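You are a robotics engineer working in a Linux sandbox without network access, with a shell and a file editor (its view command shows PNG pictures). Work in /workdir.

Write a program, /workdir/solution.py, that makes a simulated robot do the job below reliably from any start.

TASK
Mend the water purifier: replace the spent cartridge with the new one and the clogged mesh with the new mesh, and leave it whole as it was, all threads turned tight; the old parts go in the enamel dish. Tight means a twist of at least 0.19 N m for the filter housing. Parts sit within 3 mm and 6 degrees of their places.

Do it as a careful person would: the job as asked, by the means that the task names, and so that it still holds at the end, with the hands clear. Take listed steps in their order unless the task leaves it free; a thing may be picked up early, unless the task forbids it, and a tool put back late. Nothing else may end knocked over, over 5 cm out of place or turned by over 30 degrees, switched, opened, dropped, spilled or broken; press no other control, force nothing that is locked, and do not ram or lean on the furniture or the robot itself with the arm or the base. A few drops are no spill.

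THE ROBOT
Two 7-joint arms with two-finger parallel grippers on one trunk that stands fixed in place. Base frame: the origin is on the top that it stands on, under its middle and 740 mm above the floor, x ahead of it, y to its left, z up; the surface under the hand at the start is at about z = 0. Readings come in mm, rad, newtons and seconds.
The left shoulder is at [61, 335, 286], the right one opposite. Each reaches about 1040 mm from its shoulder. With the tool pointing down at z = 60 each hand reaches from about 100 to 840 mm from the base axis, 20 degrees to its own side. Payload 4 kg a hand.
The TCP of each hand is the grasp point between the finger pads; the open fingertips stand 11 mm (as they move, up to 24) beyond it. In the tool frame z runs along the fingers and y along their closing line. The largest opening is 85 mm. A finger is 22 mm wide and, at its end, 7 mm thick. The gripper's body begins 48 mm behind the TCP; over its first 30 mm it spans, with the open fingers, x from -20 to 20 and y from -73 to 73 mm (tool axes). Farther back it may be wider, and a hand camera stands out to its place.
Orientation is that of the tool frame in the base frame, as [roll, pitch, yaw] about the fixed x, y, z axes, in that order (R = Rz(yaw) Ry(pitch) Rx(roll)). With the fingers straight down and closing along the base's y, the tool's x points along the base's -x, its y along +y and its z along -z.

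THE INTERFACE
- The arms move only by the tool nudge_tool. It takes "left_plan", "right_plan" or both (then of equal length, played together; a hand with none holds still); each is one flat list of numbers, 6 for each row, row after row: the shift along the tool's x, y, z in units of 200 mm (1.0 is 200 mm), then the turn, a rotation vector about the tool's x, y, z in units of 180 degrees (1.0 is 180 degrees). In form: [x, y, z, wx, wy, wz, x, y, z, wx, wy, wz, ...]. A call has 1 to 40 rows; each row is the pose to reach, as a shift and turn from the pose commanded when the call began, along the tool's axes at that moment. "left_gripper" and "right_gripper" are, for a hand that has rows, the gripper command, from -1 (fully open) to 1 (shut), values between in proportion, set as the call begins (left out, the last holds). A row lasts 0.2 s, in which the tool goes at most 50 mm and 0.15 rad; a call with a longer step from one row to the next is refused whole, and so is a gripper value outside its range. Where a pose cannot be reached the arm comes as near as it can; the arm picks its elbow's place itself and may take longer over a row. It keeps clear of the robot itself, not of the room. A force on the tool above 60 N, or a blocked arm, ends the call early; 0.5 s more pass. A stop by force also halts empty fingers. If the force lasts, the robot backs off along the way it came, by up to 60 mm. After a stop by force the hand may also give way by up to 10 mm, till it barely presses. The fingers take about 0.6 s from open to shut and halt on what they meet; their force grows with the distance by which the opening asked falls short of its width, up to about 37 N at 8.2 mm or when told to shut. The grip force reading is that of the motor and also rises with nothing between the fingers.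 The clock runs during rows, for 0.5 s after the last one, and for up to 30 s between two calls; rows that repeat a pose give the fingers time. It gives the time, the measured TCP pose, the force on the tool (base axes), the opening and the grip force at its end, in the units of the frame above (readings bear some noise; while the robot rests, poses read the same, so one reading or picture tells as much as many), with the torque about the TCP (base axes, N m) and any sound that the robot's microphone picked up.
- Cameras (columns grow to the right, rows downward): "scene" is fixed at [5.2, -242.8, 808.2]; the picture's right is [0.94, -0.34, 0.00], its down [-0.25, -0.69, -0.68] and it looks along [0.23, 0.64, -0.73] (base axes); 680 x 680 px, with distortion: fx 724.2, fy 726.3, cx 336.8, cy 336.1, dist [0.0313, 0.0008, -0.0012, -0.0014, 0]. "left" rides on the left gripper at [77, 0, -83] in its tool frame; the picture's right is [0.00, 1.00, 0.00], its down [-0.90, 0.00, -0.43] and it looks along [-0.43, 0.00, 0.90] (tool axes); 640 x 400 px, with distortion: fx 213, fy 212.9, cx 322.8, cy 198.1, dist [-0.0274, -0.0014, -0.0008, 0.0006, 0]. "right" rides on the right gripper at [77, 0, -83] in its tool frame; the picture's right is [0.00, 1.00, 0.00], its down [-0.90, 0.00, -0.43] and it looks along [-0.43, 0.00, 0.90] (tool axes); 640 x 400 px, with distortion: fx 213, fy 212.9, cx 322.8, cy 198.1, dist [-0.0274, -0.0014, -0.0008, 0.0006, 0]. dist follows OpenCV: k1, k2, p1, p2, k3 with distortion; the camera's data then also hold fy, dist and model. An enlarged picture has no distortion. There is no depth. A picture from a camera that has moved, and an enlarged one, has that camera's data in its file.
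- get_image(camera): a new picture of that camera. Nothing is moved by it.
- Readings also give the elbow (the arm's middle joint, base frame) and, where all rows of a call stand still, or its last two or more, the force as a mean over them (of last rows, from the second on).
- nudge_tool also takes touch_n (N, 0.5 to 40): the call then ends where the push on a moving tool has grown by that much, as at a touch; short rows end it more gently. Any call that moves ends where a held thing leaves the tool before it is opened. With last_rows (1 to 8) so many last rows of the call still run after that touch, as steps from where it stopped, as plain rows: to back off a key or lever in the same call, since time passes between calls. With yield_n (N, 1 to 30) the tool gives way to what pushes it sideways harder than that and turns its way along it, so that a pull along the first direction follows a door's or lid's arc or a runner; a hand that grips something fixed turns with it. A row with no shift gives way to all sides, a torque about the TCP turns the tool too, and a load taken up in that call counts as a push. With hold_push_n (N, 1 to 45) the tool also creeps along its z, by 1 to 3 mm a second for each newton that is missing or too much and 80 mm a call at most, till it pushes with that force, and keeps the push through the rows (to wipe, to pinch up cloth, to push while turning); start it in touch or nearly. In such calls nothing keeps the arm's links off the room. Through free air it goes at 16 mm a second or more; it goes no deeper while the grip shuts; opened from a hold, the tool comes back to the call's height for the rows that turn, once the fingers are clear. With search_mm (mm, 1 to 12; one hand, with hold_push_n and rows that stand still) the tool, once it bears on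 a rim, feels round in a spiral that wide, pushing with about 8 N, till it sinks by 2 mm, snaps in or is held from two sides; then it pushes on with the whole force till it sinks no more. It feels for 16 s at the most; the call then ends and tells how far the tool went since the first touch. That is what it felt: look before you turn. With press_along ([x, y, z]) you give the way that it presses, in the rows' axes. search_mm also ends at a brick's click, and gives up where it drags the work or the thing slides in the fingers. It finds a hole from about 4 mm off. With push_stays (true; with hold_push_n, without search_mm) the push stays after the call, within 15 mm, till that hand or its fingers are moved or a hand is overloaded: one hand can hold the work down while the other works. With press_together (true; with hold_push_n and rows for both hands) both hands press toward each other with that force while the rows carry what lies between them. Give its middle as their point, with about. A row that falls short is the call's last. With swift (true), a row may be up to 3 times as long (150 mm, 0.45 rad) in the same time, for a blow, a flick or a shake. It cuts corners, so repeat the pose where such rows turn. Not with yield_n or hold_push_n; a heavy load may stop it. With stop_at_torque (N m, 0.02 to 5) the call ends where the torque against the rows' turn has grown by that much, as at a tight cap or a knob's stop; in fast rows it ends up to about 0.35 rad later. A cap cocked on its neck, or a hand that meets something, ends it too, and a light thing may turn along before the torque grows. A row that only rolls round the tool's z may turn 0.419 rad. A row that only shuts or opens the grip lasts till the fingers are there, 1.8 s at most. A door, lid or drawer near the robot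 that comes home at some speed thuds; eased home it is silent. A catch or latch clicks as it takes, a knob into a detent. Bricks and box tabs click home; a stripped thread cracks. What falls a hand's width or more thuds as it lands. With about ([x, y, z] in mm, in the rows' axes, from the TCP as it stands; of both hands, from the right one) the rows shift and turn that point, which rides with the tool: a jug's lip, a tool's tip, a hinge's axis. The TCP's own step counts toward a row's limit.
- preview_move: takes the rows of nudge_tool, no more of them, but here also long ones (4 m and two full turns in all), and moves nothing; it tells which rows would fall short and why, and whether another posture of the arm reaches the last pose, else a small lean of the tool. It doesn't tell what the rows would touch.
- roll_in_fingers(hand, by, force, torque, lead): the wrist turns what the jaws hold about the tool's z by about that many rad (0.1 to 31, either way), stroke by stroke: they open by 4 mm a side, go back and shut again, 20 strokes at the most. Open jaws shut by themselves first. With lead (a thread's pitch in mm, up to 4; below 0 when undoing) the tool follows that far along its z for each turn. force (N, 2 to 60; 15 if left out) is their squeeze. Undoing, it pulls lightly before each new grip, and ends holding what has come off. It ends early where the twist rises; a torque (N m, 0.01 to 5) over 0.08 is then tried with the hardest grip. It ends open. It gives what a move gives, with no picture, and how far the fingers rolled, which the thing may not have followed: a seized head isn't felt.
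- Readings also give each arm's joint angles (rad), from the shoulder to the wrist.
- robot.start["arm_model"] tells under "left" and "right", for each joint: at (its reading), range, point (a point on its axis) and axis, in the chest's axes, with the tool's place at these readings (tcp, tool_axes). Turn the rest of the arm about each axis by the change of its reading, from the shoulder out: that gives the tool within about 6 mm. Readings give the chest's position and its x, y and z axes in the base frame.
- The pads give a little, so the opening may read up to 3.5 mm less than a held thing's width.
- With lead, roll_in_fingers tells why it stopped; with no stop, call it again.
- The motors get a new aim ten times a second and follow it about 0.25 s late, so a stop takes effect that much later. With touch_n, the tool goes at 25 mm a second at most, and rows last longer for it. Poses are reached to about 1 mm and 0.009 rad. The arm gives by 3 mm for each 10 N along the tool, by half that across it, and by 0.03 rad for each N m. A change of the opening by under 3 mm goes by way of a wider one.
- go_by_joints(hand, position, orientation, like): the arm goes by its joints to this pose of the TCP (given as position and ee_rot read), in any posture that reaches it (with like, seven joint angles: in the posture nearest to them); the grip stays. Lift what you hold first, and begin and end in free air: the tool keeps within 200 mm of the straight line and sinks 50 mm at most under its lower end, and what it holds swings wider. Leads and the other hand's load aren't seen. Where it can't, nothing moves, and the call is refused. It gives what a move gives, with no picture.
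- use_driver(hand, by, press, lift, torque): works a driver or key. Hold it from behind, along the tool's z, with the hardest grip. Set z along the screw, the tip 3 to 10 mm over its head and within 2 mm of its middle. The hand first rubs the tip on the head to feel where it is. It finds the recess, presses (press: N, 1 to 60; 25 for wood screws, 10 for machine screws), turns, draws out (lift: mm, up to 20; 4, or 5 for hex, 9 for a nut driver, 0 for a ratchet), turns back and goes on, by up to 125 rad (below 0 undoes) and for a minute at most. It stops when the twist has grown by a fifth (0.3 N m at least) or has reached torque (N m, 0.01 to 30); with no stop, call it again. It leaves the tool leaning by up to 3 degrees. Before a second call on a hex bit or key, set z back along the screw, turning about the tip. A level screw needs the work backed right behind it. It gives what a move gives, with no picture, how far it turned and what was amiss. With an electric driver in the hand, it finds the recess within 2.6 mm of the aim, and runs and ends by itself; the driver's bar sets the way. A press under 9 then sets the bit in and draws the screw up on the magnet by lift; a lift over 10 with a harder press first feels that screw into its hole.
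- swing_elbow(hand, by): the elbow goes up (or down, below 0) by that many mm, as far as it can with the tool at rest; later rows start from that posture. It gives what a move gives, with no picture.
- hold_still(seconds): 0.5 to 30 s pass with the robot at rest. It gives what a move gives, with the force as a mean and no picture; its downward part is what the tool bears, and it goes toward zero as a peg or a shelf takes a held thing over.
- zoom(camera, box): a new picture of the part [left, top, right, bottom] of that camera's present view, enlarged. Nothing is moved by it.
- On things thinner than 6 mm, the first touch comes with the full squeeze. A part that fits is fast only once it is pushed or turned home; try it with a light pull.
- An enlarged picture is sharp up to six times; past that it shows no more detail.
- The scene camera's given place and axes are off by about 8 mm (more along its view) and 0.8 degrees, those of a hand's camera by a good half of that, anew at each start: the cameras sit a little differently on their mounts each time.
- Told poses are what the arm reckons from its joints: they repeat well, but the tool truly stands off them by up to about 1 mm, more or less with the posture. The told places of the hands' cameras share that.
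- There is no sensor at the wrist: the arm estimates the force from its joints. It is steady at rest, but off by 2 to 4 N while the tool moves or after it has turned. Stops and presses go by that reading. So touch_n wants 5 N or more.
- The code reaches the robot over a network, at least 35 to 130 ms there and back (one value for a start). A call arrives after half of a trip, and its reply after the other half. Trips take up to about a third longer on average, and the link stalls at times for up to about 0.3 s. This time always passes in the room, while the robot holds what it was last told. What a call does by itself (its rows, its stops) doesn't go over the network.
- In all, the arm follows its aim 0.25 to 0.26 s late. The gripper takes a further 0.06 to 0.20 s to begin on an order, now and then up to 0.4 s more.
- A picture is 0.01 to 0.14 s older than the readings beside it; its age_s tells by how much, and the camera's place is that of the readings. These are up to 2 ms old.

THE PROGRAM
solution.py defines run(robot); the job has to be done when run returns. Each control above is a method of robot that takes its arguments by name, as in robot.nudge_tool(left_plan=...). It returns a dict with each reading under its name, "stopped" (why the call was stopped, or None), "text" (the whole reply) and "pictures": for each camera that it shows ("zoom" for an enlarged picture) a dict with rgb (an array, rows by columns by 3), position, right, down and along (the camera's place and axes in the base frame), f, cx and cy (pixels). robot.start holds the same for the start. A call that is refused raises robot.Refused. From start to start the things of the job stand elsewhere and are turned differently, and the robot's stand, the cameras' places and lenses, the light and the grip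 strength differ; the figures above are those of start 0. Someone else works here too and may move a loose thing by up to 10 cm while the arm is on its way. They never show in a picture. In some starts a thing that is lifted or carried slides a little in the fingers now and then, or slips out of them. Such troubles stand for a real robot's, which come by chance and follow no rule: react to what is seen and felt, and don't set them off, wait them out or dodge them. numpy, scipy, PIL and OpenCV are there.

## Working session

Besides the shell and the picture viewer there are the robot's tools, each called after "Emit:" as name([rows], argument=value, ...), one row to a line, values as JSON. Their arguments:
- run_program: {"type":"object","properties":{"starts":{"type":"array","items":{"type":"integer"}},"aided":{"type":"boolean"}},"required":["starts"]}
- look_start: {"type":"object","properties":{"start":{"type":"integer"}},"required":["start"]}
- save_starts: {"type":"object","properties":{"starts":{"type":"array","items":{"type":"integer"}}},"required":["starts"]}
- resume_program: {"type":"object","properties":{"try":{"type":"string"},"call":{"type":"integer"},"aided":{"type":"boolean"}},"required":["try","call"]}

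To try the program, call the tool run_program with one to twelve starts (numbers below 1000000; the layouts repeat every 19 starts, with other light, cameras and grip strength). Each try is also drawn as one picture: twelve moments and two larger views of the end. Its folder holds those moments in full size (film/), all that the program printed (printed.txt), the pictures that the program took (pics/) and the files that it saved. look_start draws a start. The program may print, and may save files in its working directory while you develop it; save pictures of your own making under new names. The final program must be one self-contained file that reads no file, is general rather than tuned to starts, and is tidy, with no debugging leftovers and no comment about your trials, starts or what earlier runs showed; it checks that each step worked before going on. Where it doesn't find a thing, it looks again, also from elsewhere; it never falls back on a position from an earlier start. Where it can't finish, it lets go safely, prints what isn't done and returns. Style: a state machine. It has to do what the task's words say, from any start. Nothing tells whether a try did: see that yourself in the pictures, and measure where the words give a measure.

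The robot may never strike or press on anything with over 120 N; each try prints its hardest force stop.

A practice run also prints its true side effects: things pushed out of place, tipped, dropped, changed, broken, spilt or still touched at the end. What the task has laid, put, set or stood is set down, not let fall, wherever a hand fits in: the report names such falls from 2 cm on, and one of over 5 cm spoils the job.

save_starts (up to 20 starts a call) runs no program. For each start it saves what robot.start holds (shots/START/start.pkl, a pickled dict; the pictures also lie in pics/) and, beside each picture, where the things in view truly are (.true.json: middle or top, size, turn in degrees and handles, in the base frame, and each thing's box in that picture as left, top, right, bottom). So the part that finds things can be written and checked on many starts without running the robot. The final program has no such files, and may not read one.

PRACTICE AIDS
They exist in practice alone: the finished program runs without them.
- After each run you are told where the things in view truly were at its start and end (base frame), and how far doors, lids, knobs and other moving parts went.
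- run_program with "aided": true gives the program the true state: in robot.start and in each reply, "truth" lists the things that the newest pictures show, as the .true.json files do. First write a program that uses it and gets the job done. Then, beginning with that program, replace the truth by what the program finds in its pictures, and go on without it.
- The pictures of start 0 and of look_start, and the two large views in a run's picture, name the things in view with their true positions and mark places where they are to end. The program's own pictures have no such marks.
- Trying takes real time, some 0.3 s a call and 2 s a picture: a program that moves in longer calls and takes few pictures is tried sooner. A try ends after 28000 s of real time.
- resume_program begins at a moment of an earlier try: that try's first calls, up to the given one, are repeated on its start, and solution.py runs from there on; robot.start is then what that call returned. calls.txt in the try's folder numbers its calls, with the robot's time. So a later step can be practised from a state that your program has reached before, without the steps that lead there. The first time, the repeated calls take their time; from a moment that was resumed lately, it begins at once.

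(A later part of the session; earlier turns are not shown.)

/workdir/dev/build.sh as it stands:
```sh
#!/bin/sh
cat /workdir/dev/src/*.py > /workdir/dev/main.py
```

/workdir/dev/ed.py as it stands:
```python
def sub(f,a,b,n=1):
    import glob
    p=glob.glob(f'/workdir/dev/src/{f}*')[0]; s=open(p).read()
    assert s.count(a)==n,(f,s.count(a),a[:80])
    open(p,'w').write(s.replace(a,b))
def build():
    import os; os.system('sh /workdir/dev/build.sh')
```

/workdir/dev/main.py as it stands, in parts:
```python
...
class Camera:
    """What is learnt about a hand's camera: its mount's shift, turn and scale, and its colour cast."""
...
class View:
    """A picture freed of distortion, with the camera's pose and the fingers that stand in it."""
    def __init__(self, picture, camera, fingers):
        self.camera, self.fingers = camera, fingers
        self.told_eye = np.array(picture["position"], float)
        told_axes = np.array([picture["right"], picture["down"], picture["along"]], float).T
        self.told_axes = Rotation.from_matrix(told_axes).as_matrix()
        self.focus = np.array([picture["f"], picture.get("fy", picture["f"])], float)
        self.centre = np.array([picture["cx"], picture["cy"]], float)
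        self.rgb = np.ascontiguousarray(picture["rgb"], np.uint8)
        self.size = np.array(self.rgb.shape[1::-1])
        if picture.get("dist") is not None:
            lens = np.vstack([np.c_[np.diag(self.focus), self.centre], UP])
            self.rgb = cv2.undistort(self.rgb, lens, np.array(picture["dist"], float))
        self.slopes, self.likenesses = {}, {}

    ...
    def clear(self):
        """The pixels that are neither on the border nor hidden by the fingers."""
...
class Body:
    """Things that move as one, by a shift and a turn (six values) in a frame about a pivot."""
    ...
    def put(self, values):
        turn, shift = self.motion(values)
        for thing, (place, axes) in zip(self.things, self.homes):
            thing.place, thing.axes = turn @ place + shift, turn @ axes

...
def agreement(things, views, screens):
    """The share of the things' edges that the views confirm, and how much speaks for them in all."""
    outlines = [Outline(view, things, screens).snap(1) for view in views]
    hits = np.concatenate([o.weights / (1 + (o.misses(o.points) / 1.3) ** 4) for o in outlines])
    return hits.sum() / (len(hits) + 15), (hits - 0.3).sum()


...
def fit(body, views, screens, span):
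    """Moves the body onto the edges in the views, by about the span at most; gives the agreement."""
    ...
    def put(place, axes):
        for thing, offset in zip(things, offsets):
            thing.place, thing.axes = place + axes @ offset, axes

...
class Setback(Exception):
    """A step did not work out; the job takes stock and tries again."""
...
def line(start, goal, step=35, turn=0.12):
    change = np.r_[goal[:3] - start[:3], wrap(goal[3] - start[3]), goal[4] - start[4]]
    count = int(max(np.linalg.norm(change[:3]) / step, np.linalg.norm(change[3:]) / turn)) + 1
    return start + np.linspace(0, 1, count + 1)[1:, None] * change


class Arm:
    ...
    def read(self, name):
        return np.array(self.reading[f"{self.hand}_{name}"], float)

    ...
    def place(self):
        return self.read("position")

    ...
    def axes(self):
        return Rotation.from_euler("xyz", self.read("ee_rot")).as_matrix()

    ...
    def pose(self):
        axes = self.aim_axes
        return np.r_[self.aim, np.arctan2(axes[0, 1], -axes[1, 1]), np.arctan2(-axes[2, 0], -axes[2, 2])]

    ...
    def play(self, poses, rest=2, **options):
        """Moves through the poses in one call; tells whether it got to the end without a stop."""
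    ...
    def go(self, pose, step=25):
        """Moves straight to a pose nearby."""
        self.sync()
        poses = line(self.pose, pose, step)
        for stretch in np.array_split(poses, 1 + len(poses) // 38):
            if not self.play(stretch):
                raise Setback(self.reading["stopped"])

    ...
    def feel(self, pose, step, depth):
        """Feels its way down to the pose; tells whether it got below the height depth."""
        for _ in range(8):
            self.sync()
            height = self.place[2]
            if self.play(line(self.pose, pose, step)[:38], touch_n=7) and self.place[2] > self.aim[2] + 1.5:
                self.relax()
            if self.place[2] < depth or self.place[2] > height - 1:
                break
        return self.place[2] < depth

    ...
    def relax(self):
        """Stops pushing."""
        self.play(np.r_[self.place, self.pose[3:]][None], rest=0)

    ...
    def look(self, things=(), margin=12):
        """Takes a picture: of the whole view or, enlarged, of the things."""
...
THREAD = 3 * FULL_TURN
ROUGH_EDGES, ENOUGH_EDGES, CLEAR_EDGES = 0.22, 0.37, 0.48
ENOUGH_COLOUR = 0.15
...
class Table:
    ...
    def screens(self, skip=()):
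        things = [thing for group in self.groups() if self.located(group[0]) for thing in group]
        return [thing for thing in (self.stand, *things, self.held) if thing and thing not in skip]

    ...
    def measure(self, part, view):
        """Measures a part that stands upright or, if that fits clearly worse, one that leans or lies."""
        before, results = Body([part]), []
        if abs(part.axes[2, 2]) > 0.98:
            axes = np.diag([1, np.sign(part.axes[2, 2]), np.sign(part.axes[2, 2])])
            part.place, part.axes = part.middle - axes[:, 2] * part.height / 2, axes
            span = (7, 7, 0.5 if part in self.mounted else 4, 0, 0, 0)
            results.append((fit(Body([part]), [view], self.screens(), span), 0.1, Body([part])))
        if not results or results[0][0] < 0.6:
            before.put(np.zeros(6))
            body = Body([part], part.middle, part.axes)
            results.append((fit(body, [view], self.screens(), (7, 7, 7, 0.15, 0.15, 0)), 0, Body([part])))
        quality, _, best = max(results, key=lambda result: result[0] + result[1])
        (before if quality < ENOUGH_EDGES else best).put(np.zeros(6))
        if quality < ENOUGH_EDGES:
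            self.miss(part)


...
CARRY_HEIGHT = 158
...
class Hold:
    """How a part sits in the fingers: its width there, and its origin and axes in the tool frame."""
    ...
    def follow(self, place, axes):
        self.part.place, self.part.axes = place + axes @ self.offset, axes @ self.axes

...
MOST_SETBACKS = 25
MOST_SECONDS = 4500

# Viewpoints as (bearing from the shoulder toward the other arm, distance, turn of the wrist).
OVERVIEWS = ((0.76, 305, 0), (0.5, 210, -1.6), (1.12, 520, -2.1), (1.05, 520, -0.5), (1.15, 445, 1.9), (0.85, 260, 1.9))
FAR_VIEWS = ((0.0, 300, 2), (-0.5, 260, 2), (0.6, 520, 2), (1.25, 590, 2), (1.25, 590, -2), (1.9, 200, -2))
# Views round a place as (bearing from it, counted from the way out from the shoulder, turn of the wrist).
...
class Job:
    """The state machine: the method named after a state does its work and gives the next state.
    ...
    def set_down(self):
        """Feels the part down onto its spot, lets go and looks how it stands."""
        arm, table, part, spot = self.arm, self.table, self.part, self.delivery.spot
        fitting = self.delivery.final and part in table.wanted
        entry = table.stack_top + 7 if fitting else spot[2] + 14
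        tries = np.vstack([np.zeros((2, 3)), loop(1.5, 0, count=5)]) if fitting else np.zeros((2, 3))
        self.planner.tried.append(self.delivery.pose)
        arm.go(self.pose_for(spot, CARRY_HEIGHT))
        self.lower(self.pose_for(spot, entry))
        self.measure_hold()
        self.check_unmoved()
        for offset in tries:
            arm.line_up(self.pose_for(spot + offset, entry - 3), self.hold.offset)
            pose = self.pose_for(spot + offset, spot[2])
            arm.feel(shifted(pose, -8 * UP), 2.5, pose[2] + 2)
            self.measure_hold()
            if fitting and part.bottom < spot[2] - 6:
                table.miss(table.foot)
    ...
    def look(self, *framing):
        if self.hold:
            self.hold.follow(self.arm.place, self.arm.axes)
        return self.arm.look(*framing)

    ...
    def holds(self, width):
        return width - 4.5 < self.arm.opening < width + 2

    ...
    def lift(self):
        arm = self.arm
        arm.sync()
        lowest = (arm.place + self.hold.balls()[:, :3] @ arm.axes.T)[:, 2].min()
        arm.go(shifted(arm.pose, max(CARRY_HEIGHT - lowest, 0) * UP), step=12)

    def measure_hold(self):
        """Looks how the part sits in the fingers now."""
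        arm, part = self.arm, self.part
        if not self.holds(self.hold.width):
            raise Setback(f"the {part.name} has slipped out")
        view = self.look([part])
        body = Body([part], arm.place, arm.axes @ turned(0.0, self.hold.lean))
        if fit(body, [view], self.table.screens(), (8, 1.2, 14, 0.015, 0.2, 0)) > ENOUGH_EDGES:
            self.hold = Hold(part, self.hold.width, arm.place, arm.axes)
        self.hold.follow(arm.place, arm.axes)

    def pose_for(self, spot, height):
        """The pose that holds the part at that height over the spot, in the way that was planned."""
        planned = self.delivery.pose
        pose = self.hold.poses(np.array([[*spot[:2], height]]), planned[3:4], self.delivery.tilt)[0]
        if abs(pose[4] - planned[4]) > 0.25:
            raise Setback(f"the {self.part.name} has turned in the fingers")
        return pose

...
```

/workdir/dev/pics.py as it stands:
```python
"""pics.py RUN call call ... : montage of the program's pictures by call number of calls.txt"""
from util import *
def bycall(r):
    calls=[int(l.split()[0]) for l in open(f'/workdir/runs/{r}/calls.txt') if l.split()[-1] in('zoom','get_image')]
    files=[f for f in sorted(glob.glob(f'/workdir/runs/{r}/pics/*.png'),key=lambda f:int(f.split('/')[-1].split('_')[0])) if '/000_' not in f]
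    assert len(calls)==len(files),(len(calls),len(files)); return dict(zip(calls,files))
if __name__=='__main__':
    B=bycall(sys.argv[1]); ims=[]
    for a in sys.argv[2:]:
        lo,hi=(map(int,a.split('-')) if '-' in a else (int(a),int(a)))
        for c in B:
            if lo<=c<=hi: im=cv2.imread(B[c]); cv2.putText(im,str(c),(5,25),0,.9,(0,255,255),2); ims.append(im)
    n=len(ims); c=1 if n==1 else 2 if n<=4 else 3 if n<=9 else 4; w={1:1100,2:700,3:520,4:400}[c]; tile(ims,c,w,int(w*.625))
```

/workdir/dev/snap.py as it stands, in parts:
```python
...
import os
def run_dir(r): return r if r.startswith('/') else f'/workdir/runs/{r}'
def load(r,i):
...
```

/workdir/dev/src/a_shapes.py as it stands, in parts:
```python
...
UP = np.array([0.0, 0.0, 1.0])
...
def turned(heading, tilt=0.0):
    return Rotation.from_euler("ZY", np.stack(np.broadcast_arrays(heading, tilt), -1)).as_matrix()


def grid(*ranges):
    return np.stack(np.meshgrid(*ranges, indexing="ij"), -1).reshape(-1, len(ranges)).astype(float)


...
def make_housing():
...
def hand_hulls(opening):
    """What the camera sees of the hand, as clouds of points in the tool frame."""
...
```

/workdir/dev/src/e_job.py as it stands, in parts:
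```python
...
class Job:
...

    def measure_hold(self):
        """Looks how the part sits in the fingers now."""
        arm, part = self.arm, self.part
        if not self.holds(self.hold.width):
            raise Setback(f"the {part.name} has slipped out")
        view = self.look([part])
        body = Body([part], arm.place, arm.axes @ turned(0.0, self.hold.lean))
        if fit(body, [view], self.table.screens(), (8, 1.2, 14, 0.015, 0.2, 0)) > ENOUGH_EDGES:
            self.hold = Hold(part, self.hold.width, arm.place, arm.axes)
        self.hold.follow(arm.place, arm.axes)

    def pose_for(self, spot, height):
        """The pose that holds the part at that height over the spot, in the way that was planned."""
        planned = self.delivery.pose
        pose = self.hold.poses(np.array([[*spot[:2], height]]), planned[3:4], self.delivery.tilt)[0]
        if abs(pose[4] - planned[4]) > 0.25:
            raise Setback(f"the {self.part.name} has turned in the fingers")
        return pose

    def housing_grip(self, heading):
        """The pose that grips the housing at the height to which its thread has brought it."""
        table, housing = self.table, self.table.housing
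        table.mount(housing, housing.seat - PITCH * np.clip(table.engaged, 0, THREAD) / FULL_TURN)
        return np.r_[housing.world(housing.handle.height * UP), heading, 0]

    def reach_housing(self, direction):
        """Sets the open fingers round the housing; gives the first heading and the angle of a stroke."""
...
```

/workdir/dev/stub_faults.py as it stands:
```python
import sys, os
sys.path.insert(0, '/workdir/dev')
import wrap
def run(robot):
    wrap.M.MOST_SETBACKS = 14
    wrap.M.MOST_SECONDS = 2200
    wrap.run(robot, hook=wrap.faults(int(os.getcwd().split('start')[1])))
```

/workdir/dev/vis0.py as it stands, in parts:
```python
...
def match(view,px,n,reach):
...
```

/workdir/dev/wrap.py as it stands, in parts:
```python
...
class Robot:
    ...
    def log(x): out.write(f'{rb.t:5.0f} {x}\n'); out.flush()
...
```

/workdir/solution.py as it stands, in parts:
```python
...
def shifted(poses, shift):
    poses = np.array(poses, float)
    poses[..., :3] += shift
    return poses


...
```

```bash
cd /workdir/dev; grep -c "measure_hold.* q0\.[234]" ../runs/02[1235]_*/log.txt | grep -v ":0"; for f in $(grep -l "measure_hold.* q0\.[234]" ../runs/02[1235]_*/log.txt); do echo $f; grep -m3 -B2 "measure_hold.* q0\.[234]" $f | cut -c1-220; done; grep -h "measure_hold.* q0\.5" ../runs/02[1235]_*/log.txt | cut -c1-200; ls ../runs/021_start114/snap | head -3
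```

```text
../runs/022_start138/log.txt:100
../runs/022_start138/log.txt
  769   #504 nudge {plan:15} [364.8,138.4,186.9] h-0.486 l-0.569 F[0.3,0.2,-0.9] Tz-0.08 w60.0 g36 q3 0.44 
  769 == CARRY filter housing (after call 504, real 1162s cpu 148s 318MB)
  769 s245 measure_hold v144 q0.27 d[-0.2,1.9,-0.4] filter housing [452.4,89.9,186.7] ax[-0.876,0.481,-0.023] err[61.1,-34.3,2.3] tilt90
  769 PLAN deliver finalTrue tilt0.00 cost0.8 [157.36,130.92,139.55,5.50,1.00]
  774   #507 nudge {plan:22} [157.7,131.8,258.5] h-0.790 l1.000 F[-0.9,6.1,0.9] Tz0.67 w60.0 g36 q3 0.08 
  774 s246 measure_hold v145 q0.29 d[4.8,-0.5,0.5] filter housing [161.5,128.5,157.5] ax[-0.030,0.044,0.999] err[5.6,-3.7,-70.6] tilt180
--
  776   #511 nudge {plan:3} [157.7,130.5,258.8] h-0.789 l1.000 F[-0.7,4.6,-0.9] Tz0.43 w60.0 g36 q3 0.08 
  778   #512 nudge {plan:5,touch_n:7} [158.4,131.0,247.8] h-0.780 l1.000 F[0.5,3.0,0.7] Tz0.23 w60.0 g35 q3 0.07 
  778 s251 measure_hold v148 q0.32 d[-6.5,1.4,-2.3] filter housing [152.9,134.4,149.5] ax[0.037,-0.019,0.999] err[0.2,-0.8,-67.5] tilt180
  236 s14 measure_hold v019 q0.51 d[2.3,1.8,15.8] filter housing [141.3,-78.4,141.8] ax[0.008,-0.007,1.000] err[-2.2,1.1,9.8] tilt1
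  723 s216 measure_hold v130 q0.59 d[0.6,0.1,-0.4] new mesh [157.2,131.3,40.7] ax[0.003,-0.006,1.000] err[0.3,-1.9,-1.3] tilt0
  717 s192 measure_hold v108 q0.59 d[2.5,0.2,2.5] retainer [56.1,156.9,183.4] ax[0.682,-0.444,-0.581] err[1.3,-1.1,-1.8] tilt129
  807 s209 measure_hold v121 q0.55 d[0.9,1.8,-0.5] retainer [264.1,327.0,177.3] ax[-0.484,0.723,0.493] err[-1.2,0.5,-1.3] tilt60
  816 s210 measure_hold v123 q0.54 d[0.4,-0.6,-0.1] retainer [265.0,327.6,32.2] ax[-0.465,0.700,0.542] err[-0.2,-0.1,-0.9] tilt57
  821 s211 measure_hold v125 q0.55 d[-0.8,-0.1,-0.6] retainer [265.0,327.9,17.2] ax[-0.466,0.709,0.530] err[-1.2,1.3,-1.1] tilt57
job0000_prepare.pkl
job0004_survey.pkl
job0024_calibrate.pkl
```

```bash
cd /workdir/dev; cat > /tmp/m.py <<'E'
from ed import *
sub('d_','ROUGH_EDGES, ENOUGH_EDGES, CLEAR_EDGES = 0.22, 0.37, 0.48','ROUGH_EDGES, ENOUGH_EDGES, CLEAR_EDGES, SURE_EDGES = 0.22, 0.37, 0.48, 0.6')
sub('d_','results[0][0] < 0.6:','results[0][0] < SURE_EDGES:')
sub('e_','''        """Looks how the part sits in the fingers now."""
        arm, part = self.arm, self.part
        if not self.holds(self.hold.width):
            raise Setback(f"the {part.name} has slipped out")
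        view = self.look([part])
        body = Body([part], arm.place, arm.axes @ turned(0.0, self.hold.lean))
        if fit(body, [view], self.table.screens(), (8, 1.2, 14, 0.015, 0.2, 0)) > ENOUGH_EDGES:
            self.hold = Hold(part, self.hold.width, arm.place, arm.axes)
        self.hold.follow(arm.place, arm.axes)
''','''        """Looks how the part sits in the fingers now: much as before or, if that fits badly, slid or swung."""
        arm, table, part, hold = self.arm, self.table, self.part, self.hold
        if not self.holds(hold.width):
            raise Setback(f"the {part.name} has slipped out")
        view, best = self.look([part]), ENOUGH_EDGES
        before = Body([part], arm.place, turned(arm.pose[3]))
        for swing, slide in SLIPS:
            before.put(np.array([0, 0, -slide, 0, swing, 0]))
            body = Body([part], arm.place, arm.axes @ turned(0.0, hold.lean - swing))
            quality = fit(body, [view], table.screens(), (8, 1.2, 14, 0.015, 0.2, 0))
            if quality > best:
                best, self.hold = quality + 0.03, Hold(part, hold.width, arm.place, arm.axes)
            if quality > SURE_EDGES:
                break
        self.hold.follow(arm.place, arm.axes)
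        if self.hold is hold and self.due and part in table.wanted:
            self.due = False
            raise Setback(f"it is not clear how the {part.name} sits in the fingers")
''')
sub('e_','''MOST_SECONDS = 4500
''','''MOST_SECONDS = 4500

# How a part may have slipped in the fingers, as (swing about their closing line, slide downward).
SLIPS = grid((0, -0.35, 0.35, -0.7, 0.7), (0, 18, 36, -18))
''')
sub('e_','''        self.planner.tried.append(self.delivery.pose)
        arm.go(self.pose_for(spot, CARRY_HEIGHT))
''','''        self.planner.tried.append(self.delivery.pose)
        self.lift()
        arm.go(self.pose_for(spot, CARRY_HEIGHT))
''')
sub('c_','''            height = self.place[2]
            if self.play(line(self.pose, pose, step)[:38], touch_n=7) and self.place[2] > self.aim[2] + 1.5:
                self.relax()
''','''            height, opening = self.place[2], self.opening
            if self.play(line(self.pose, pose, step)[:38], touch_n=7) and self.place[2] > self.aim[2] + 1.5:
                self.relax()
            if self.opening < opening - 8:
                raise Setback("the part has slipped out on the way down")
''')
build()
E
python - < /tmp/m.py
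cat > t9.py <<'E'
"""t9.py glob stride: measure_hold with the belief off by a slide or swing, against the logged result"""
from snap import *
import re,collections,types
rng=np.random.default_rng(int(sys.argv[3]) if len(sys.argv)>3 else 0); out=collections.defaultdict(list); t0=time.time(); fit0=M.fit; Q=[]
def fit2(*a): q=fit0(*a); Q.append(q); return q
M.fit=fit2
for r in sorted(glob.glob('/workdir/runs/'+sys.argv[1])):
    for l in open(r+'/log.txt'):
        m=re.match(r'\s*\d+ s(\d+) measure_hold \S+ q([\d.]+)',l)
        if not m or float(m[2])<.53 or rng.random()>1/float(sys.argv[2]): continue
        d=load(r,int(m[1])); p=d['things'][0]; v=d['views'][-1]; P,R,w=v.tool
        fit0(Body([p],d['pivot'],d['frame']),[v],d['screens'],d['span']); true=Hold(p,w,P,R); head=np.arctan2(R[0,1],-R[1,1])
        kind=rng.choice(['slide','slide','swing','both']); top=8 if p.name=='retainer' else 40
        slide=rng.uniform(.3,1)*top*(kind!='swing'); swing=rng.uniform(.25,.75)*rng.choice([-1,1])*(kind!='slide')
        p.place=p.place+slide*UP; Body([p],P,turned(head)).put(np.array([0,0,0,0,-swing,0]))
        job=Job.__new__(Job); job.part=p; job.hold=Hold(p,w,P,R); job.due=False; job.look=lambda *a:v
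        job.arm=types.SimpleNamespace(place=P,axes=R,opening=w,pose=np.r_[P,head,0]); job.table=types.SimpleNamespace(screens=lambda:d['screens'],wanted=[])
        Q.clear(); t=time.time(); job.measure_hold(); h=job.hold
        mid=lambda h:h.offset+h.axes[:,2]*p.height/2
        e=np.linalg.norm(mid(h)-mid(true)); a=np.arccos(min(1,abs(h.axes[:,2]@true.axes[:,2])))
        ok=e<2 and a<.04; out[p.name,kind].append((ok,len(Q),time.time()-t))
        if not ok: print(r[14:],m[1],p.name,f'slide {slide:.0f} swing {swing:.2f} e {e:.1f} a {a:.2f} q {m[2]}',np.round(Q,2))
for k in sorted(out): a=np.array(out[k]); print(k,len(a),a.mean(0),a[:,2].max().round(1))
print(time.time()-t0)
E
python t9.py '02[135]_*' 3
```

```text
021_start116 18 filter housing slide 37 swing -0.00 e 4.0 a 0.01 q 0.77 [0.53 0.61]
021_start116 81 new mesh slide 36 swing -0.69 e 49.4 a 0.92 q 0.63 [0.52 0.3  0.18 0.55 0.4  0.45 0.41 0.   0.29 0.21 0.28 0.59 0.46 0.49 0.6 ]
021_start117 15 filter housing slide 0 swing -0.61 e 26.0 a 0.50 q 0.83 [0.61]
021_start117 16 filter housing slide 0 swing -0.53 e 25.6 a 0.49 q 0.83 [0.62]
021_start117 70 new cartridge slide 0 swing -0.68 e 3.2 a 0.03 q 0.79 [0.24 0.2  0.18 0.24 0.62]
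021_start117 98 filter housing slide 34 swing 0.00 e 3.6 a 0.01 q 0.79 [0.67]
021_start120 16 filter housing slide 38 swing -0.00 e 2.2 a 0.01 q 0.79 [0.68]
021_start120 71 new cartridge slide 39 swing 0.61 e 2.1 a 0.02 q 0.68 [0.26 0.31 0.3  0.25 0.28 0.25 0.28 0.27 0.36 0.4  0.64]
021_start121 140 filter housing slide 29 swing 0.00 e 4.7 a 0.01 q 0.74 [0.59 0.62]
021_start124 18 filter housing slide 18 swing -0.00 e 5.3 a 0.02 q 0.77 [0.61]
021_start126 16 filter housing slide 33 swing 0.00 e 2.8 a 0.01 q 0.82 [0.69]
021_start126 91 new mesh slide 0 swing -0.58 e 9.6 a 0.03 q 0.68 [0.4  0.41 0.44 0.32 0.58 0.51 0.45 0.62]
021_start126 114 filter housing slide 24 swing 0.00 e 2.9 a 0.01 q 0.79 [0.68]
021_start131 16 filter housing slide 23 swing 0.50 e 3.0 a 0.01 q 0.70 [0.3  0.33 0.3  0.18 0.14 0.22 0.18 0.13 0.63]
021_start131 110 filter housing slide 19 swing 0.00 e 3.1 a 0.01 q 0.78 [0.71]
023_start133 32 retainer slide 3 swing 0.00 e 0.1 a 0.07 q 0.60 [0.74]
023_start136 27 filter housing slide 30 swing 0.00 e 4.9 a 0.01 q 0.82 [0.65]
023_start136 175 retainer slide 6 swing -0.00 e 1.3 a 0.08 q 0.65 [0.66]
023_start136 178 retainer slide 0 swing 0.52 e 1.2 a 0.19 q 0.67 [0.63]
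023_start141 108 clogged mesh slide 34 swing -0.00 e 6.5 a 0.02 q 0.71 [0.42 0.62]
023_start141 111 clogged mesh slide 34 swing 0.00 e 7.6 a 0.03 q 0.73 [0.52 0.65]
023_start141 178 new mesh slide 27 swing -0.00 e 1.7 a 0.04 q 0.76 [0.16 0.77]
023_start141 277 filter housing slide 15 swing 0.00 e 2.5 a 0.01 q 0.71 [0.6]
023_start141 280 filter housing slide 36 swing -0.00 e 3.1 a 0.01 q 0.73 [0.61]
023_start141 313 filter housing slide 0 swing -0.55 e 28.5 a 0.55 q 0.71 [0.6  0.38 0.28 0.63]
023_start141 314 filter housing slide 36 swing -0.00 e 5.6 a 0.02 q 0.73 [0.62]
023_start142 141 new mesh slide 22 swing 0.60 e 5.3 a 0.14 q 0.75 [0.36 0.49 0.43 0.29 0.22 0.33 0.32 0.32 0.6  0.57 0.59 0.44 0.2  0.27 0.31 0.24 0.63]
023_start143 191 filter housing slide 13 swing -0.00 e 5.9 a 0.02 q 0.80 [0.6]
023_start144 38 filter housing slide 14 swing 0.00 e 4.3 a 0.02 q 0.84 [0.63]
023_start144 60 retainer slide 7 swing -0.60 e 0.2 a 0.07 q 0.74 [0.33 0.38 0.34 0.19 0.61]
023_start144 239 filter housing slide 18 swing -0.29 e 4.5 a 0.02 q 0.78 [0.61]
023_start144 240 filter housing slide 22 swing -0.37 e 3.0 a 0.01 q 0.74 [0.49 0.5  0.5  0.49 0.65]
023_start145 237 filter housing slide 33 swing 0.00 e 5.1 a 0.02 q 0.75 [0.61]
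025_start200 149 filter housing slide 17 swing 0.44 e 2.4 a 0.01 q 0.75 [0.35 0.37 0.36 0.19 0.27 0.31 0.34 0.24 0.66]
025_start203 21 filter housing slide 34 swing 0.49 e 2.7 a 0.01 q 0.82 [0.33 0.38 0.36 0.23 0.17 0.2  0.19 0.16 0.57 0.67]
025_start203 34 retainer slide 8 swing -0.55 e 0.1 a 0.06 q 0.79 [0.36 0.34 0.31 0.2  0.6 ]
025_start203 134 filter housing slide 21 swing -0.37 e 2.4 a 0.01 q 0.81 [0.47 0.49 0.45 0.53 0.65]
025_start205 19 filter housing slide 17 swing 0.00 e 2.6 a 0.01 q 0.78 [0.69]
025_start205 24 filter housing slide 40 swing -0.00 e 2.3 a 0.01 q 0.76 [0.38 0.69]
025_start205 120 new mesh slide 39 swing -0.54 e 6.1 a 0.06 q 0.77 [0.5  0.36 0.33 0.48 0.37 0.67]
025_start205 142 filter housing slide 19 swing -0.68 e 28.0 a 0.52 q 0.75 [0.62]
025_start205 146 filter housing slide 36 swing 0.00 e 4.0 a 0.01 q 0.73 [0.64]
025_start208 20 filter housing slide 37 swing 0.00 e 5.4 a 0.02 q 0.82 [0.66]
025_start208 126 filter housing slide 18 swing 0.00 e 3.7 a 0.01 q 0.74 [0.69]
('clogged mesh', np.str_('both')) 6 [ 1.   10.    1.97] 3.3
('clogged mesh', np.str_('slide')) 19 [0.89 1.58 0.38] 0.5
('clogged mesh', np.str_('swing')) 7 [1.   9.71 2.04] 3.1
('filter housing', np.str_('both')) 20 [0.65 6.95 1.21] 3.3
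('filter housing', np.str_('slide')) 42 [0.52 1.71 0.28] 0.6
('filter housing', np.str_('swing')) 20 [0.85 7.15 1.29] 3.4
('new cartridge', np.str_('both')) 7 [0.86 8.29 1.56] 2.8
('new cartridge', np.str_('slide')) 18 [1.   1.78 0.36] 0.6
('new cartridge', np.str_('swing')) 6 [0.83 3.67 0.65] 0.9
('new mesh', np.str_('both')) 9 [0.67 9.78 2.13] 4.7
('new mesh', np.str_('slide')) 15 [0.93 1.8  0.36] 0.6
('new mesh', np.str_('swing')) 11 [0.91 9.   1.87] 3.5
('retainer', np.str_('both')) 17 [0.88 6.53 1.14] 3.1
('retainer', np.str_('slide')) 32 [0.94 1.03 0.14] 0.4
('retainer', np.str_('swing')) 11 [0.91 4.73 0.77] 1.6
('spent cartridge', np.str_('both')) 9 [1.   8.67 1.68] 3.6
('spent cartridge', np.str_('slide')) 14 [1.   1.5  0.34] 0.5
('spent cartridge', np.str_('swing')) 7 [ 1.   10.14  1.97] 3.2
297.90783619880676
```

```bash
cd /workdir/dev; cat > /tmp/m.py <<'E'
from ed import *
s=open('src/e_job.py').read()
a=s.index('    def measure_hold(self):'); b=s.index('    def pose_for(')
s=s[:a]+'''    def measure_hold(self):
        """Looks how the part sits in the fingers now; unless that is as before, it may have slipped far."""
        arm, part = self.arm, self.part
        if not self.holds(self.hold.width):
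            raise Setback(f"the {part.name} has slipped out")
        view = self.look([part])
        hold, quality, _ = self.fit_hold(view, self.hold)
        if quality < SURE_EDGES or np.linalg.norm(hold.offset - self.hold.offset) > 4:
            best = max((self.fit_hold(view, self.hold, *slip) for slip in SLIPS), key=lambda result: result[2])
            hold, quality, _ = self.fit_hold(view, best[0])
        if quality > ENOUGH_EDGES:
            self.hold = hold
        self.hold.follow(arm.place, arm.axes)
        if self.hold is not hold and self.due and part in self.table.wanted:
            self.due = False
            raise Setback(f"it is not clear how the {part.name} sits in the fingers")

    def fit_hold(self, view, hold, swing=0.0, slide=0.0):
        """The hold that best fits the view near the given one after such a slip, and the agreement there."""
        arm, part, screens = self.arm, self.part, self.table.screens([self.part])
        hold.follow(arm.place - slide * UP, arm.axes @ turned(0.0, swing))
        body = Body([part], arm.place, arm.axes @ turned(0.0, hold.lean + swing))
        fit(body, [view], screens, (8, 1.2, 14, 0.015, 0.2, 0))
        return (Hold(part, hold.width, arm.place, arm.axes), *agreement([part], [view], screens))

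'''+s[b:]
open('src/e_job.py','w').write(s)
build()
E
python - < /tmp/m.py
sed -i "s/screens=lambda:d\['screens'\]/screens=lambda skip=():[x for x in d['screens'] if x not in skip]/; s/np.round(Q,2))/np.round(Q[:1]+Q[-1:],2),len(Q))/" t9.py
(python t9.py '02[15]_*' 4 > /tmp/a.txt &  python t9.py '023_*' 3 > /tmp/b.txt; wait); cat /tmp/a.txt /tmp/b.txt
```

```text
Still running in the background as job /tmp/bash_jobs.1000/f079bcdb6179 (pid 8762).
```

```bash
cat /tmp/a.txt /tmp/b.txt
```

```text
('clogged mesh', np.str_('both')) 3 [ 1.   22.    9.48] 10.0
('clogged mesh', np.str_('slide')) 10 [ 1.   22.    7.54] 9.6
('clogged mesh', np.str_('swing')) 2 [ 1.   22.    7.75] 9.5
('filter housing', np.str_('both')) 6 [ 1.   22.    8.91] 12.0
('filter housing', np.str_('slide')) 14 [ 1.   22.   10.51] 16.2
('filter housing', np.str_('swing')) 8 [ 1.  22.   8.9] 14.7
('new cartridge', np.str_('both')) 2 [ 1.   22.    5.43] 6.9
('new cartridge', np.str_('slide')) 7 [ 1.   22.    7.11] 9.8
('new cartridge', np.str_('swing')) 4 [ 1.   22.    5.78] 6.7
('new mesh', np.str_('both')) 4 [ 1.   22.    7.01] 7.2
('new mesh', np.str_('slide')) 8 [ 1.  22.   6.6] 9.4
('new mesh', np.str_('swing')) 6 [ 1.   22.    7.91] 10.6
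('retainer', np.str_('both')) 5 [ 1.   22.    7.75] 9.0
('retainer', np.str_('slide')) 17 [ 1.   14.59  4.93] 9.6
('retainer', np.str_('swing')) 7 [ 1.   22.    6.84] 7.8
('spent cartridge', np.str_('both')) 2 [ 1.   22.    7.36] 8.0
('spent cartridge', np.str_('slide')) 11 [ 1.   22.    7.73] 10.3
('spent cartridge', np.str_('swing')) 5 [ 1.   22.    5.85] 8.5
958.417810678482
023_start138 217 new mesh slide 27 swing 0.29 e 5.0 a 0.06 q 0.67 [0.41 0.72] 22
023_start141 179 new mesh slide 0 swing 0.43 e 2.1 a 0.05 q 0.74 [0.67 0.74] 22
023_start145 186 new mesh slide 0 swing -0.58 e 16.9 a 0.01 q 0.72 [0.41 0.62] 22
('clogged mesh', np.str_('both')) 2 [ 1.   22.    8.48] 9.5
('clogged mesh', np.str_('slide')) 10 [ 1.   22.    8.08] 10.2
('clogged mesh', np.str_('swing')) 2 [ 1.   22.    8.88] 10.9
('filter housing', np.str_('both')) 3 [ 1.   22.    9.99] 10.7
('filter housing', np.str_('slide')) 20 [ 1.  22.  10.5] 15.8
('filter housing', np.str_('swing')) 8 [ 1.   22.    9.59] 13.2
('new cartridge', np.str_('both')) 3 [ 1.   22.    6.11] 7.7
('new cartridge', np.str_('slide')) 7 [ 1.   22.    6.92] 8.1
('new cartridge', np.str_('swing')) 1 [ 1.  22.   6.7] 6.7
('new mesh', np.str_('both')) 4 [ 0.75 22.    8.18] 10.1
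('new mesh', np.str_('slide')) 5 [ 1.   22.    7.65] 9.4
('new mesh', np.str_('swing')) 6 [ 0.67 22.    8.34] 11.2
('retainer', np.str_('both')) 5 [ 1.   22.    7.71] 9.6
('retainer', np.str_('slide')) 9 [ 1.   22.    5.87] 7.5
('retainer', np.str_('swing')) 8 [ 1.   22.    7.17] 10.1
('spent cartridge', np.str_('both')) 3 [ 1.   22.    7.66] 9.3
('spent cartridge', np.str_('slide')) 3 [ 1.   22.    7.79] 8.8
('spent cartridge', np.str_('swing')) 4 [ 1.   22.    6.75] 8.0
905.8960211277008
```

```bash
cd /workdir/dev; cat > /tmp/m.py <<'E'
from pics import *
from snap import load
import json,types,re
R='024_start203'; B=bycall(R)
def pic(f):
    d=json.load(open(f.replace('.png','.json'))); d['rgb']=cv2.imread(f)[:,:,::-1].copy(); return d
cam=Camera()
Mt=np.array([[0,1,0],[-0.9,0,-0.43],[-0.43,0,0.9]]); Mt=Rotation.from_matrix(Mt.T).as_matrix()
def view(c,w=58):
    p=pic(B[c]); A=Rotation.from_matrix(np.array([p['right'],p['down'],p['along']]).T).as_matrix()@Mt.T
    P=np.array(p['position'])-A@[77-6,-2,-83+5]
    return View(p,cam,P+hand_hulls(w)@A.T),P,A
fh=Job.fit_hold; Q=[]
def fh2(*a): r=fh(*a); Q.append(r[1]); return r
Job.fit_hold=fh2
def go(p,hold,v,P,A,screens=[]):
    job=Job.__new__(Job); job.part=p; job.hold=hold; job.due=False; job.look=lambda *a:v
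    job.arm=types.SimpleNamespace(place=P,axes=A,opening=60); job.table=types.SimpleNamespace(screens=lambda skip=():[x for x in screens if x not in skip],wanted=[])
    Q.clear(); job.measure_hold(); h=job.hold; print(f'q first {Q[0]:.2f} last {Q[-1]:.2f} n {len(Q)} height {h.height:.1f} lean {h.lean:.2f}',h.offset); return h
part=make_housing(); v,P,A=view(343); part.axes=A@np.diag([1,-1,-1]); part.place=P-100*part.axes[:,2]; h=Hold(part,60,P,A)
for c in (343,346,351,358): print(c,end=' '); h=go(part,h,*view(c))
for s in (245,246,251):
    d=load('022_start138',s); p=d['things'][0]; v=d['views'][-1]; P,A,w=v.tool; print('flip',s,end=' '); go(p,Hold(p,60,P,A),v,P,A,d['screens'])
E
python - < /tmp/m.py
```

```text
343 q first 0.47 last 0.80 n 22 height 133.7 lean 0.00 [ -1.62  -1.32 133.73]
346 q first 0.80 last 0.80 n 1 height 133.8 lean 0.00 [ -1.75  -1.32 133.82]
351 q first 0.42 last 0.72 n 22 height 133.0 lean -0.64 [-72.81  -1.55 111.69]
358 q first 0.79 last 0.77 n 22 height 131.5 lean -0.90 [-94.64  -1.66  92.15]
flip 245 q first 0.27 last 0.33 n 22 height 100.6 lean 1.00 [84.72  0.   54.16]
flip 246 q first 0.29 last 0.38 n 22 height 70.6 lean 0.91 [49.76  0.3  51.13]
flip 251 q first 0.32 last 0.34 n 22 height 100.6 lean 1.00 [84.72 -0.   54.16]
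```

```bash
cd /workdir/dev; cat > /tmp/m.py <<'E'
from ed import *
sub('e_','''        if quality > ENOUGH_EDGES:
            self.hold = hold''','''        if quality > CLEAR_EDGES:
            self.hold = hold''')
build()
E
python - < /tmp/m.py
cat >> wrap.py <<'E'

def slides(seed):
    """parts are gripped higher than the job believes, as after a slide; half the time the first look is skipped"""
    def hook(job,rb,log):
        rng=np.random.default_rng(seed); t=job.table; todo={'filter housing':32,'new cartridge':24,'new mesh':22,'spent cartridge':24,'clogged mesh':22}; st={}
        close,take,mh=M.Job.close_on,M.Job.take,M.Job.measure_hold
        def close2(self,part,width):
            if sys._getframe(1).f_code.co_name=='fetch' and part.name in todo:
                st['s']=todo.pop(part.name)*rng.uniform(.75,1); self.arm.go(M.shifted(self.arm.pose,st['s']*M.UP)); log(f"!! SLIDE {part.name} {st['s']:.0f}")
            close(self,part,width)
        def take2(self,hold):
            if 's' in st: hold.offset=hold.offset+self.arm.axes.T@M.UP*st.pop('s'); st['skip']=rng.random()<.5
            return take(self,hold)
        def mh2(self):
            if st.pop('skip',False): log('!! SKIP look'); return
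            mh(self)
        M.Job.close_on,M.Job.take,M.Job.measure_hold=close2,take2,mh2
    return hook
E
sed 's/wrap.faults/wrap.slides/' stub_faults.py > stub_slides.py; cp stub_slides.py ../solution.py
```

```text
(no output)
```

Emit:
run_program(starts=[146,147,148,149,150,151,152,153], aided=true)

```text
start 146: the program ran to its end; ended at 782 s after 473 calls; force stops 0; side effects: none; picture: runs/027_start146/film.png
truly, at the start (base frame, mm): purifier foot middle [266.0, 154.0, 56.0], turned -127.0 degrees; cartridge middle [229.0, -62.0, 55.0], turned -118.0 degrees; mesh middle [74.0, -174.0, 40.0], turned -153.0 degrees; filter housing middle [276.0, 171.0, 92.0], turned -127.0 degrees; enamel dish top [482.0, 272.0, 4.0], turned -145.0 degrees; water purifier leaflet middle [479.0, -66.0, 133.0], turned -141.0 degrees; blue tray middle [180.0, -50.0, 6.0], turned -139.0 degrees; enamel dish middle [482.0, 272.0, 15.0], turned -145.0 degrees
truly, at the end (base frame, mm): purifier foot middle [266.0, 155.0, 56.0], turned -135.0 degrees; cartridge middle [279.0, 171.0, 81.0], turned -114.0 degrees; filter housing middle [279.0, 171.0, 92.0], turned -179.0 degrees; spent cartridge middle [514.0, 293.0, 55.0], turned 54.0 degrees; clogged mesh middle [449.0, 249.0, 44.0], turned -3.0 degrees; enamel dish top [482.0, 272.0, 4.0], turned -145.0 degrees; water purifier leaflet middle [479.0, -66.0, 133.0], turned -141.0 degrees; blue tray middle [180.0, -50.0, 6.0], turned -139.0 degrees

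start 147: the program ran to its end; ended at 780 s after 470 calls; force stops 0; side effects: none; picture: runs/027_start147/film.png
truly, at the start (base frame, mm): purifier foot middle [224.0, 44.0, 56.0], turned -85.0 degrees; cartridge middle [180.0, -298.0, 51.0], turned -86.0 degrees; mesh middle [226.0, -197.0, 40.0], turned 69.0 degrees; filter housing middle [220.0, 63.0, 92.0], turned -85.0 degrees; enamel dish top [306.0, 275.0, 4.0], turned -86.0 degrees; water purifier leaflet middle [545.0, 55.0, 133.0], turned -87.0 degrees; blue tray middle [321.0, -170.0, 6.0], turned -77.0 degrees; enamel dish middle [306.0, 275.0, 15.0], turned -86.0 degrees
truly, at the end (base frame, mm): purifier foot middle [221.0, 44.0, 56.0], turned -88.0 degrees; mesh middle [220.0, 64.0, 70.0], turned 88.0 degrees; filter housing middle [219.0, 64.0, 92.0], turned -130.0 degrees; spent cartridge middle [304.0, 314.0, 55.0], turned 141.0 degrees; clogged mesh middle [309.0, 236.0, 44.0], turned -84.0 degrees; enamel dish top [306.0, 275.0, 4.0], turned -86.0 degrees; blue tray middle [321.0, -170.0, 6.0], turned -77.0 degrees; water purifier leaflet middle [545.0, 55.0, 133.0], turned -87.0 degrees

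start 148: the program ran to its end; ended at 787 s after 470 calls; force stops 0; side effects: none; picture: runs/027_start148/film.png
truly, at the start (base frame, mm): purifier foot middle [187.0, 97.0, 56.0], turned -88.0 degrees; cartridge middle [309.0, 152.0, 51.0], turned -158.0 degrees; mesh middle [306.0, 26.0, 40.0], turned -106.0 degrees; filter housing middle [185.0, 117.0, 92.0], turned -88.0 degrees; enamel dish top [227.0, 340.0, 4.0], turned -77.0 degrees; water purifier leaflet middle [490.0, 108.0, 133.0], turned -80.0 degrees
truly, at the end (base frame, mm): purifier foot middle [187.0, 100.0, 56.0], turned -89.0 degrees; cartridge middle [185.0, 119.0, 81.0], turned -149.0 degrees; mesh middle [185.0, 119.0, 70.0], turned -73.0 degrees; filter housing middle [185.0, 120.0, 92.0], turned -126.0 degrees; spent cartridge middle [218.0, 378.0, 55.0], turned -88.0 degrees; clogged mesh middle [235.0, 299.0, 44.0], turned -167.0 degrees; blue tray middle [206.0, -145.0, 6.0], turned -98.0 degrees; water purifier leaflet middle [490.0, 108.0, 133.0], turned -80.0 degrees

start 149: the program ran to its end; ended at 771 s after 457 calls; force stops 0; side effects: none; picture: runs/027_start149/film.png
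truly, at the start (base frame, mm): purifier foot middle [185.0, 98.0, 56.0], turned -76.0 degrees; cartridge middle [243.0, -243.0, 51.0], turned -179.0 degrees; mesh middle [336.0, 60.0, 40.0], turned -14.0 degrees; filter housing middle [179.0, 117.0, 92.0], turned -76.0 degrees; enamel dish top [251.0, 342.0, 4.0], turned -97.0 degrees; water purifier leaflet middle [488.0, 69.0, 133.0], turned -87.0 degrees; blue tray middle [245.0, -105.0, 6.0], turned -90.0 degrees; enamel dish middle [251.0, 342.0, 15.0], turned -97.0 degrees
truly, at the end (base frame, mm): purifier foot middle [185.0, 100.0, 56.0], turned -78.0 degrees; cartridge middle [179.0, 119.0, 81.0], turned -124.0 degrees; mesh middle [179.0, 119.0, 70.0], turned 7.0 degrees; filter housing middle [179.0, 120.0, 92.0], turned -115.0 degrees; spent cartridge middle [256.0, 381.0, 55.0], turned -88.0 degrees; clogged mesh middle [246.0, 302.0, 44.0], turned -76.0 degrees; enamel dish top [251.0, 342.0, 4.0], turned -97.0 degrees; blue tray middle [245.0, -105.0, 6.0], turned -90.0 degrees; water purifier leaflet middle [488.0, 69.0, 133.0], turned -87.0 degrees

start 150: the program ran to its end; ended at 810 s after 487 calls; force stops 0; side effects: none; picture: runs/027_start150/film.png
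truly, at the start (base frame, mm): purifier foot middle [210.0, 37.0, 56.0], turned -88.0 degrees; cartridge middle [350.0, 39.0, 51.0], turned 141.0 degrees; mesh middle [325.0, -177.0, 44.0], turned -156.0 degrees; filter housing middle [208.0, 57.0, 92.0], turned -88.0 degrees; enamel dish top [297.0, 297.0, 4.0], turned -79.0 degrees; water purifier leaflet middle [532.0, 18.0, 133.0], turned -99.0 degrees; enamel dish middle [297.0, 297.0, 15.0], turned -79.0 degrees; blue tray middle [310.0, -195.0, 6.0], turned -92.0 degrees
truly, at the end (base frame, mm): purifier foot middle [210.0, 37.0, 56.0], turned -88.0 degrees; cartridge middle [208.0, 57.0, 81.0], turned 151.0 degrees; mesh middle [208.0, 57.0, 70.0], turned -129.0 degrees; filter housing middle [208.0, 57.0, 92.0], turned -132.0 degrees; spent cartridge middle [290.0, 335.0, 55.0], turned 136.0 degrees; clogged mesh middle [303.0, 258.0, 44.0], turned -100.0 degrees; enamel dish top [297.0, 297.0, 4.0], turned -79.0 degrees; blue tray middle [310.0, -195.0, 6.0], turned -92.0 degrees; water purifier leaflet middle [532.0, 18.0, 133.0], turned -99.0 degrees

start 151: the program ran to its end; ended at 991 s after 626 calls; force stops 0; side effects: none; picture: runs/027_start151/film.png
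truly, at the start (base frame, mm): purifier foot middle [211.0, 213.0, 56.0], turned -149.0 degrees; cartridge middle [115.0, -184.0, 51.0], turned -153.0 degrees; mesh middle [40.0, -109.0, 40.0], turned 38.0 degrees; filter housing middle [228.0, 225.0, 92.0], turned -149.0 degrees; enamel dish top [460.0, 298.0, 4.0], turned -122.0 degrees; water purifier leaflet middle [517.0, -34.0, 133.0], turned -143.0 degrees; blue tray middle [170.0, -35.0, 6.0], turned -135.0 degrees; enamel dish middle [460.0, 298.0, 15.0], turned -122.0 degrees
truly, at the end (base frame, mm): purifier foot middle [210.0, 216.0, 56.0], turned -154.0 degrees; filter housing middle [227.0, 226.0, 92.0], turned 162.0 degrees; spent cartridge middle [482.0, 330.0, 55.0], turned 110.0 degrees; clogged mesh middle [437.0, 261.0, 44.0], turned 54.0 degrees; enamel dish top [460.0, 298.0, 4.0], turned -122.0 degrees; water purifier leaflet middle [517.0, -34.0, 133.0], turned -143.0 degrees; blue tray middle [170.0, -35.0, 6.0], turned -135.0 degrees

start 152: the program ran to its end; ended at 787 s after 462 calls; force stops 0; side effects: none; picture: runs/027_start152/film.png
truly, at the start (base frame, mm): purifier foot middle [177.0, 160.0, 56.0], turned -89.0 degrees; cartridge middle [349.0, 188.0, 51.0], turned -157.0 degrees; mesh middle [316.0, 118.0, 40.0], turned -151.0 degrees; filter housing middle [175.0, 180.0, 92.0], turned -89.0 degrees; enamel dish top [291.0, 385.0, 4.0], turned -92.0 degrees; water purifier leaflet middle [535.0, 134.0, 133.0], turned -98.0 degrees; blue tray middle [273.0, -86.0, 6.0], turned -92.0 degrees; enamel dish middle [291.0, 385.0, 15.0], turned -92.0 degrees
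truly, at the end (base frame, mm): purifier foot middle [175.0, 161.0, 56.0], turned -91.0 degrees; cartridge middle [174.0, 181.0, 81.0], turned -137.0 degrees; mesh middle [174.0, 181.0, 70.0], turned -129.0 degrees; filter housing middle [174.0, 181.0, 92.0], turned -129.0 degrees; spent cartridge middle [292.0, 423.0, 55.0], turned 158.0 degrees; clogged mesh middle [287.0, 344.0, 44.0], turned 46.0 degrees; enamel dish top [291.0, 385.0, 4.0], turned -92.0 degrees; blue tray middle [273.0, -86.0, 6.0], turned -92.0 degrees; water purifier leaflet middle [535.0, 134.0, 133.0], turned -98.0 degrees

start 153: the program ran to its end; ended at 1348 s after 707 calls; force stops 0; side effects: none; picture: runs/027_start153/film.png
truly, at the start (base frame, mm): purifier foot middle [147.0, -101.0, 56.0], turned -81.0 degrees; cartridge middle [201.0, -339.0, 51.0], turned -126.0 degrees; mesh middle [326.0, -196.0, 40.0], turned -87.0 degrees; filter housing middle [143.0, -81.0, 92.0], turned -81.0 degrees; enamel dish top [262.0, 110.0, 4.0], turned -97.0 degrees; water purifier leaflet middle [524.0, -77.0, 133.0], turned -79.0 degrees; blue tray middle [295.0, -305.0, 6.0], turned -90.0 degrees; enamel dish middle [262.0, 110.0, 15.0], turned -97.0 degrees
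truly, at the end (base frame, mm): purifier foot middle [148.0, -63.0, 56.0], turned 71.0 degrees; cartridge middle [143.0, -83.0, 81.0], turned 94.0 degrees; mesh middle [143.0, -83.0, 70.0], turned 118.0 degrees; retainer middle [143.0, -83.0, 131.0], turned 71.0 degrees; filter housing middle [105.0, 176.0, 62.0], turned -74.0 degrees; spent cartridge middle [257.0, 70.0, 55.0], turned -103.0 degrees; clogged mesh middle [267.0, 149.0, 44.0], turned -103.0 degrees; enamel dish top [262.0, 110.0, 4.0], turned -97.0 degrees
```

```bash
cd /workdir; cp dev/main.py solution.py; for r in runs/027_*; do echo $r; grep "!!\|END\|CRASH" $r/log.txt | cut -c1-150 | tr '\n' ';' | sed 's/  */ /g'; echo; grep -v '^ *$' $r/printed.txt | tail -2; done
```

```text
runs/027_start146
 312 !! SLIDE clogged mesh 21; 317 !! SKIP look; 367 !! SLIDE spent cartridge 21; 371 !! SKIP look; 426 !! SLIDE new cartridge 23; 430 !! SKIP look; 474 !! SLIDE new mesh 17; 560 !! SLIDE filter housing 25; 565 !! SKIP look; 782 END [];
The housing took a twist of 0.56 N m.
The purifier is mended.
runs/027_start147
 325 !! SLIDE clogged mesh 22; 371 !! SLIDE spent cartridge 22; 420 !! SLIDE new cartridge 23; 425 !! SKIP look; 468 !! SLIDE new mesh 17; 557 !! SLIDE filter housing 27; 562 !! SKIP look; 780 END [];
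The housing took a twist of 0.57 N m.
The purifier is mended.
runs/027_start148
 316 !! SLIDE clogged mesh 20; 364 !! SLIDE spent cartridge 22; 412 !! SLIDE new cartridge 20; 453 !! SLIDE new mesh 21; 458 !! SKIP look; 545 !! SLIDE filter housing 29; 787 END [];
The housing took a twist of 0.47 N m.
The purifier is mended.
runs/027_start149
 327 !! SLIDE clogged mesh 17; 332 !! SKIP look; 374 !! SLIDE spent cartridge 19; 422 !! SLIDE new cartridge 21; 428 !! SKIP look; 468 !! SLIDE new mesh 19; 559 !! SLIDE filter housing 30; 564 !! SKIP look; 771 END [];
The housing took a twist of 0.63 N m.
The purifier is mended.
runs/027_start150
 319 !! SLIDE clogged mesh 17; 364 !! SLIDE spent cartridge 23; 368 !! SKIP look; 412 !! SLIDE new cartridge 22; 451 !! SETBACK things have been moved; 496 !! SLIDE new mesh 21; 501 !! SKIP look; 591 !! SLIDE filter housing 26; 596 !! SKIP look; 810 END [];
The housing took a twist of 0.45 N m.
The purifier is mended.
runs/027_start151
 341 !! SLIDE clogged mesh 19; 346 !! SKIP look; 393 !! SLIDE spent cartridge 22; 444 !! SLIDE new cartridge 21; 449 !! SKIP look; 492 !! SLIDE new mesh 17; 588 !! SLIDE filter housing 27; 593 !! SKIP look; 991 END [];
The housing took a twist of 0.61 N m.
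The purifier is mended.
runs/027_start152
 333 !! SLIDE clogged mesh 18; 338 !! SKIP look; 388 !! SLIDE spent cartridge 18; 439 !! SLIDE new cartridge 21; 486 !! SLIDE new mesh 22; 491 !! SKIP look; 575 !! SLIDE filter housing 27; 787 END [];
The housing took a twist of 0.70 N m.
The purifier is mended.
runs/027_start153
 330 !! SLIDE clogged mesh 22; 376 !! SLIDE spent cartridge 19; 422 !! SLIDE new cartridge 20; 469 !! SLIDE new mesh 19; 557 !! SLIDE filter housing 31; 562 !! SKIP look; 564 !! SETBACK the retainer is not where it was; 727 !! SETBACK the retainer is not where it was; 829 !! SETBACK the thread still holds; 1348 END ['the retainer is not fitted', 'the filter housing is not fitted', 'the housing has not been turned tight'];
Nowhere to be seen: purifier
Not done: the retainer is not fitted; the filter housing is not fitted; the housing has not been turned tight
```

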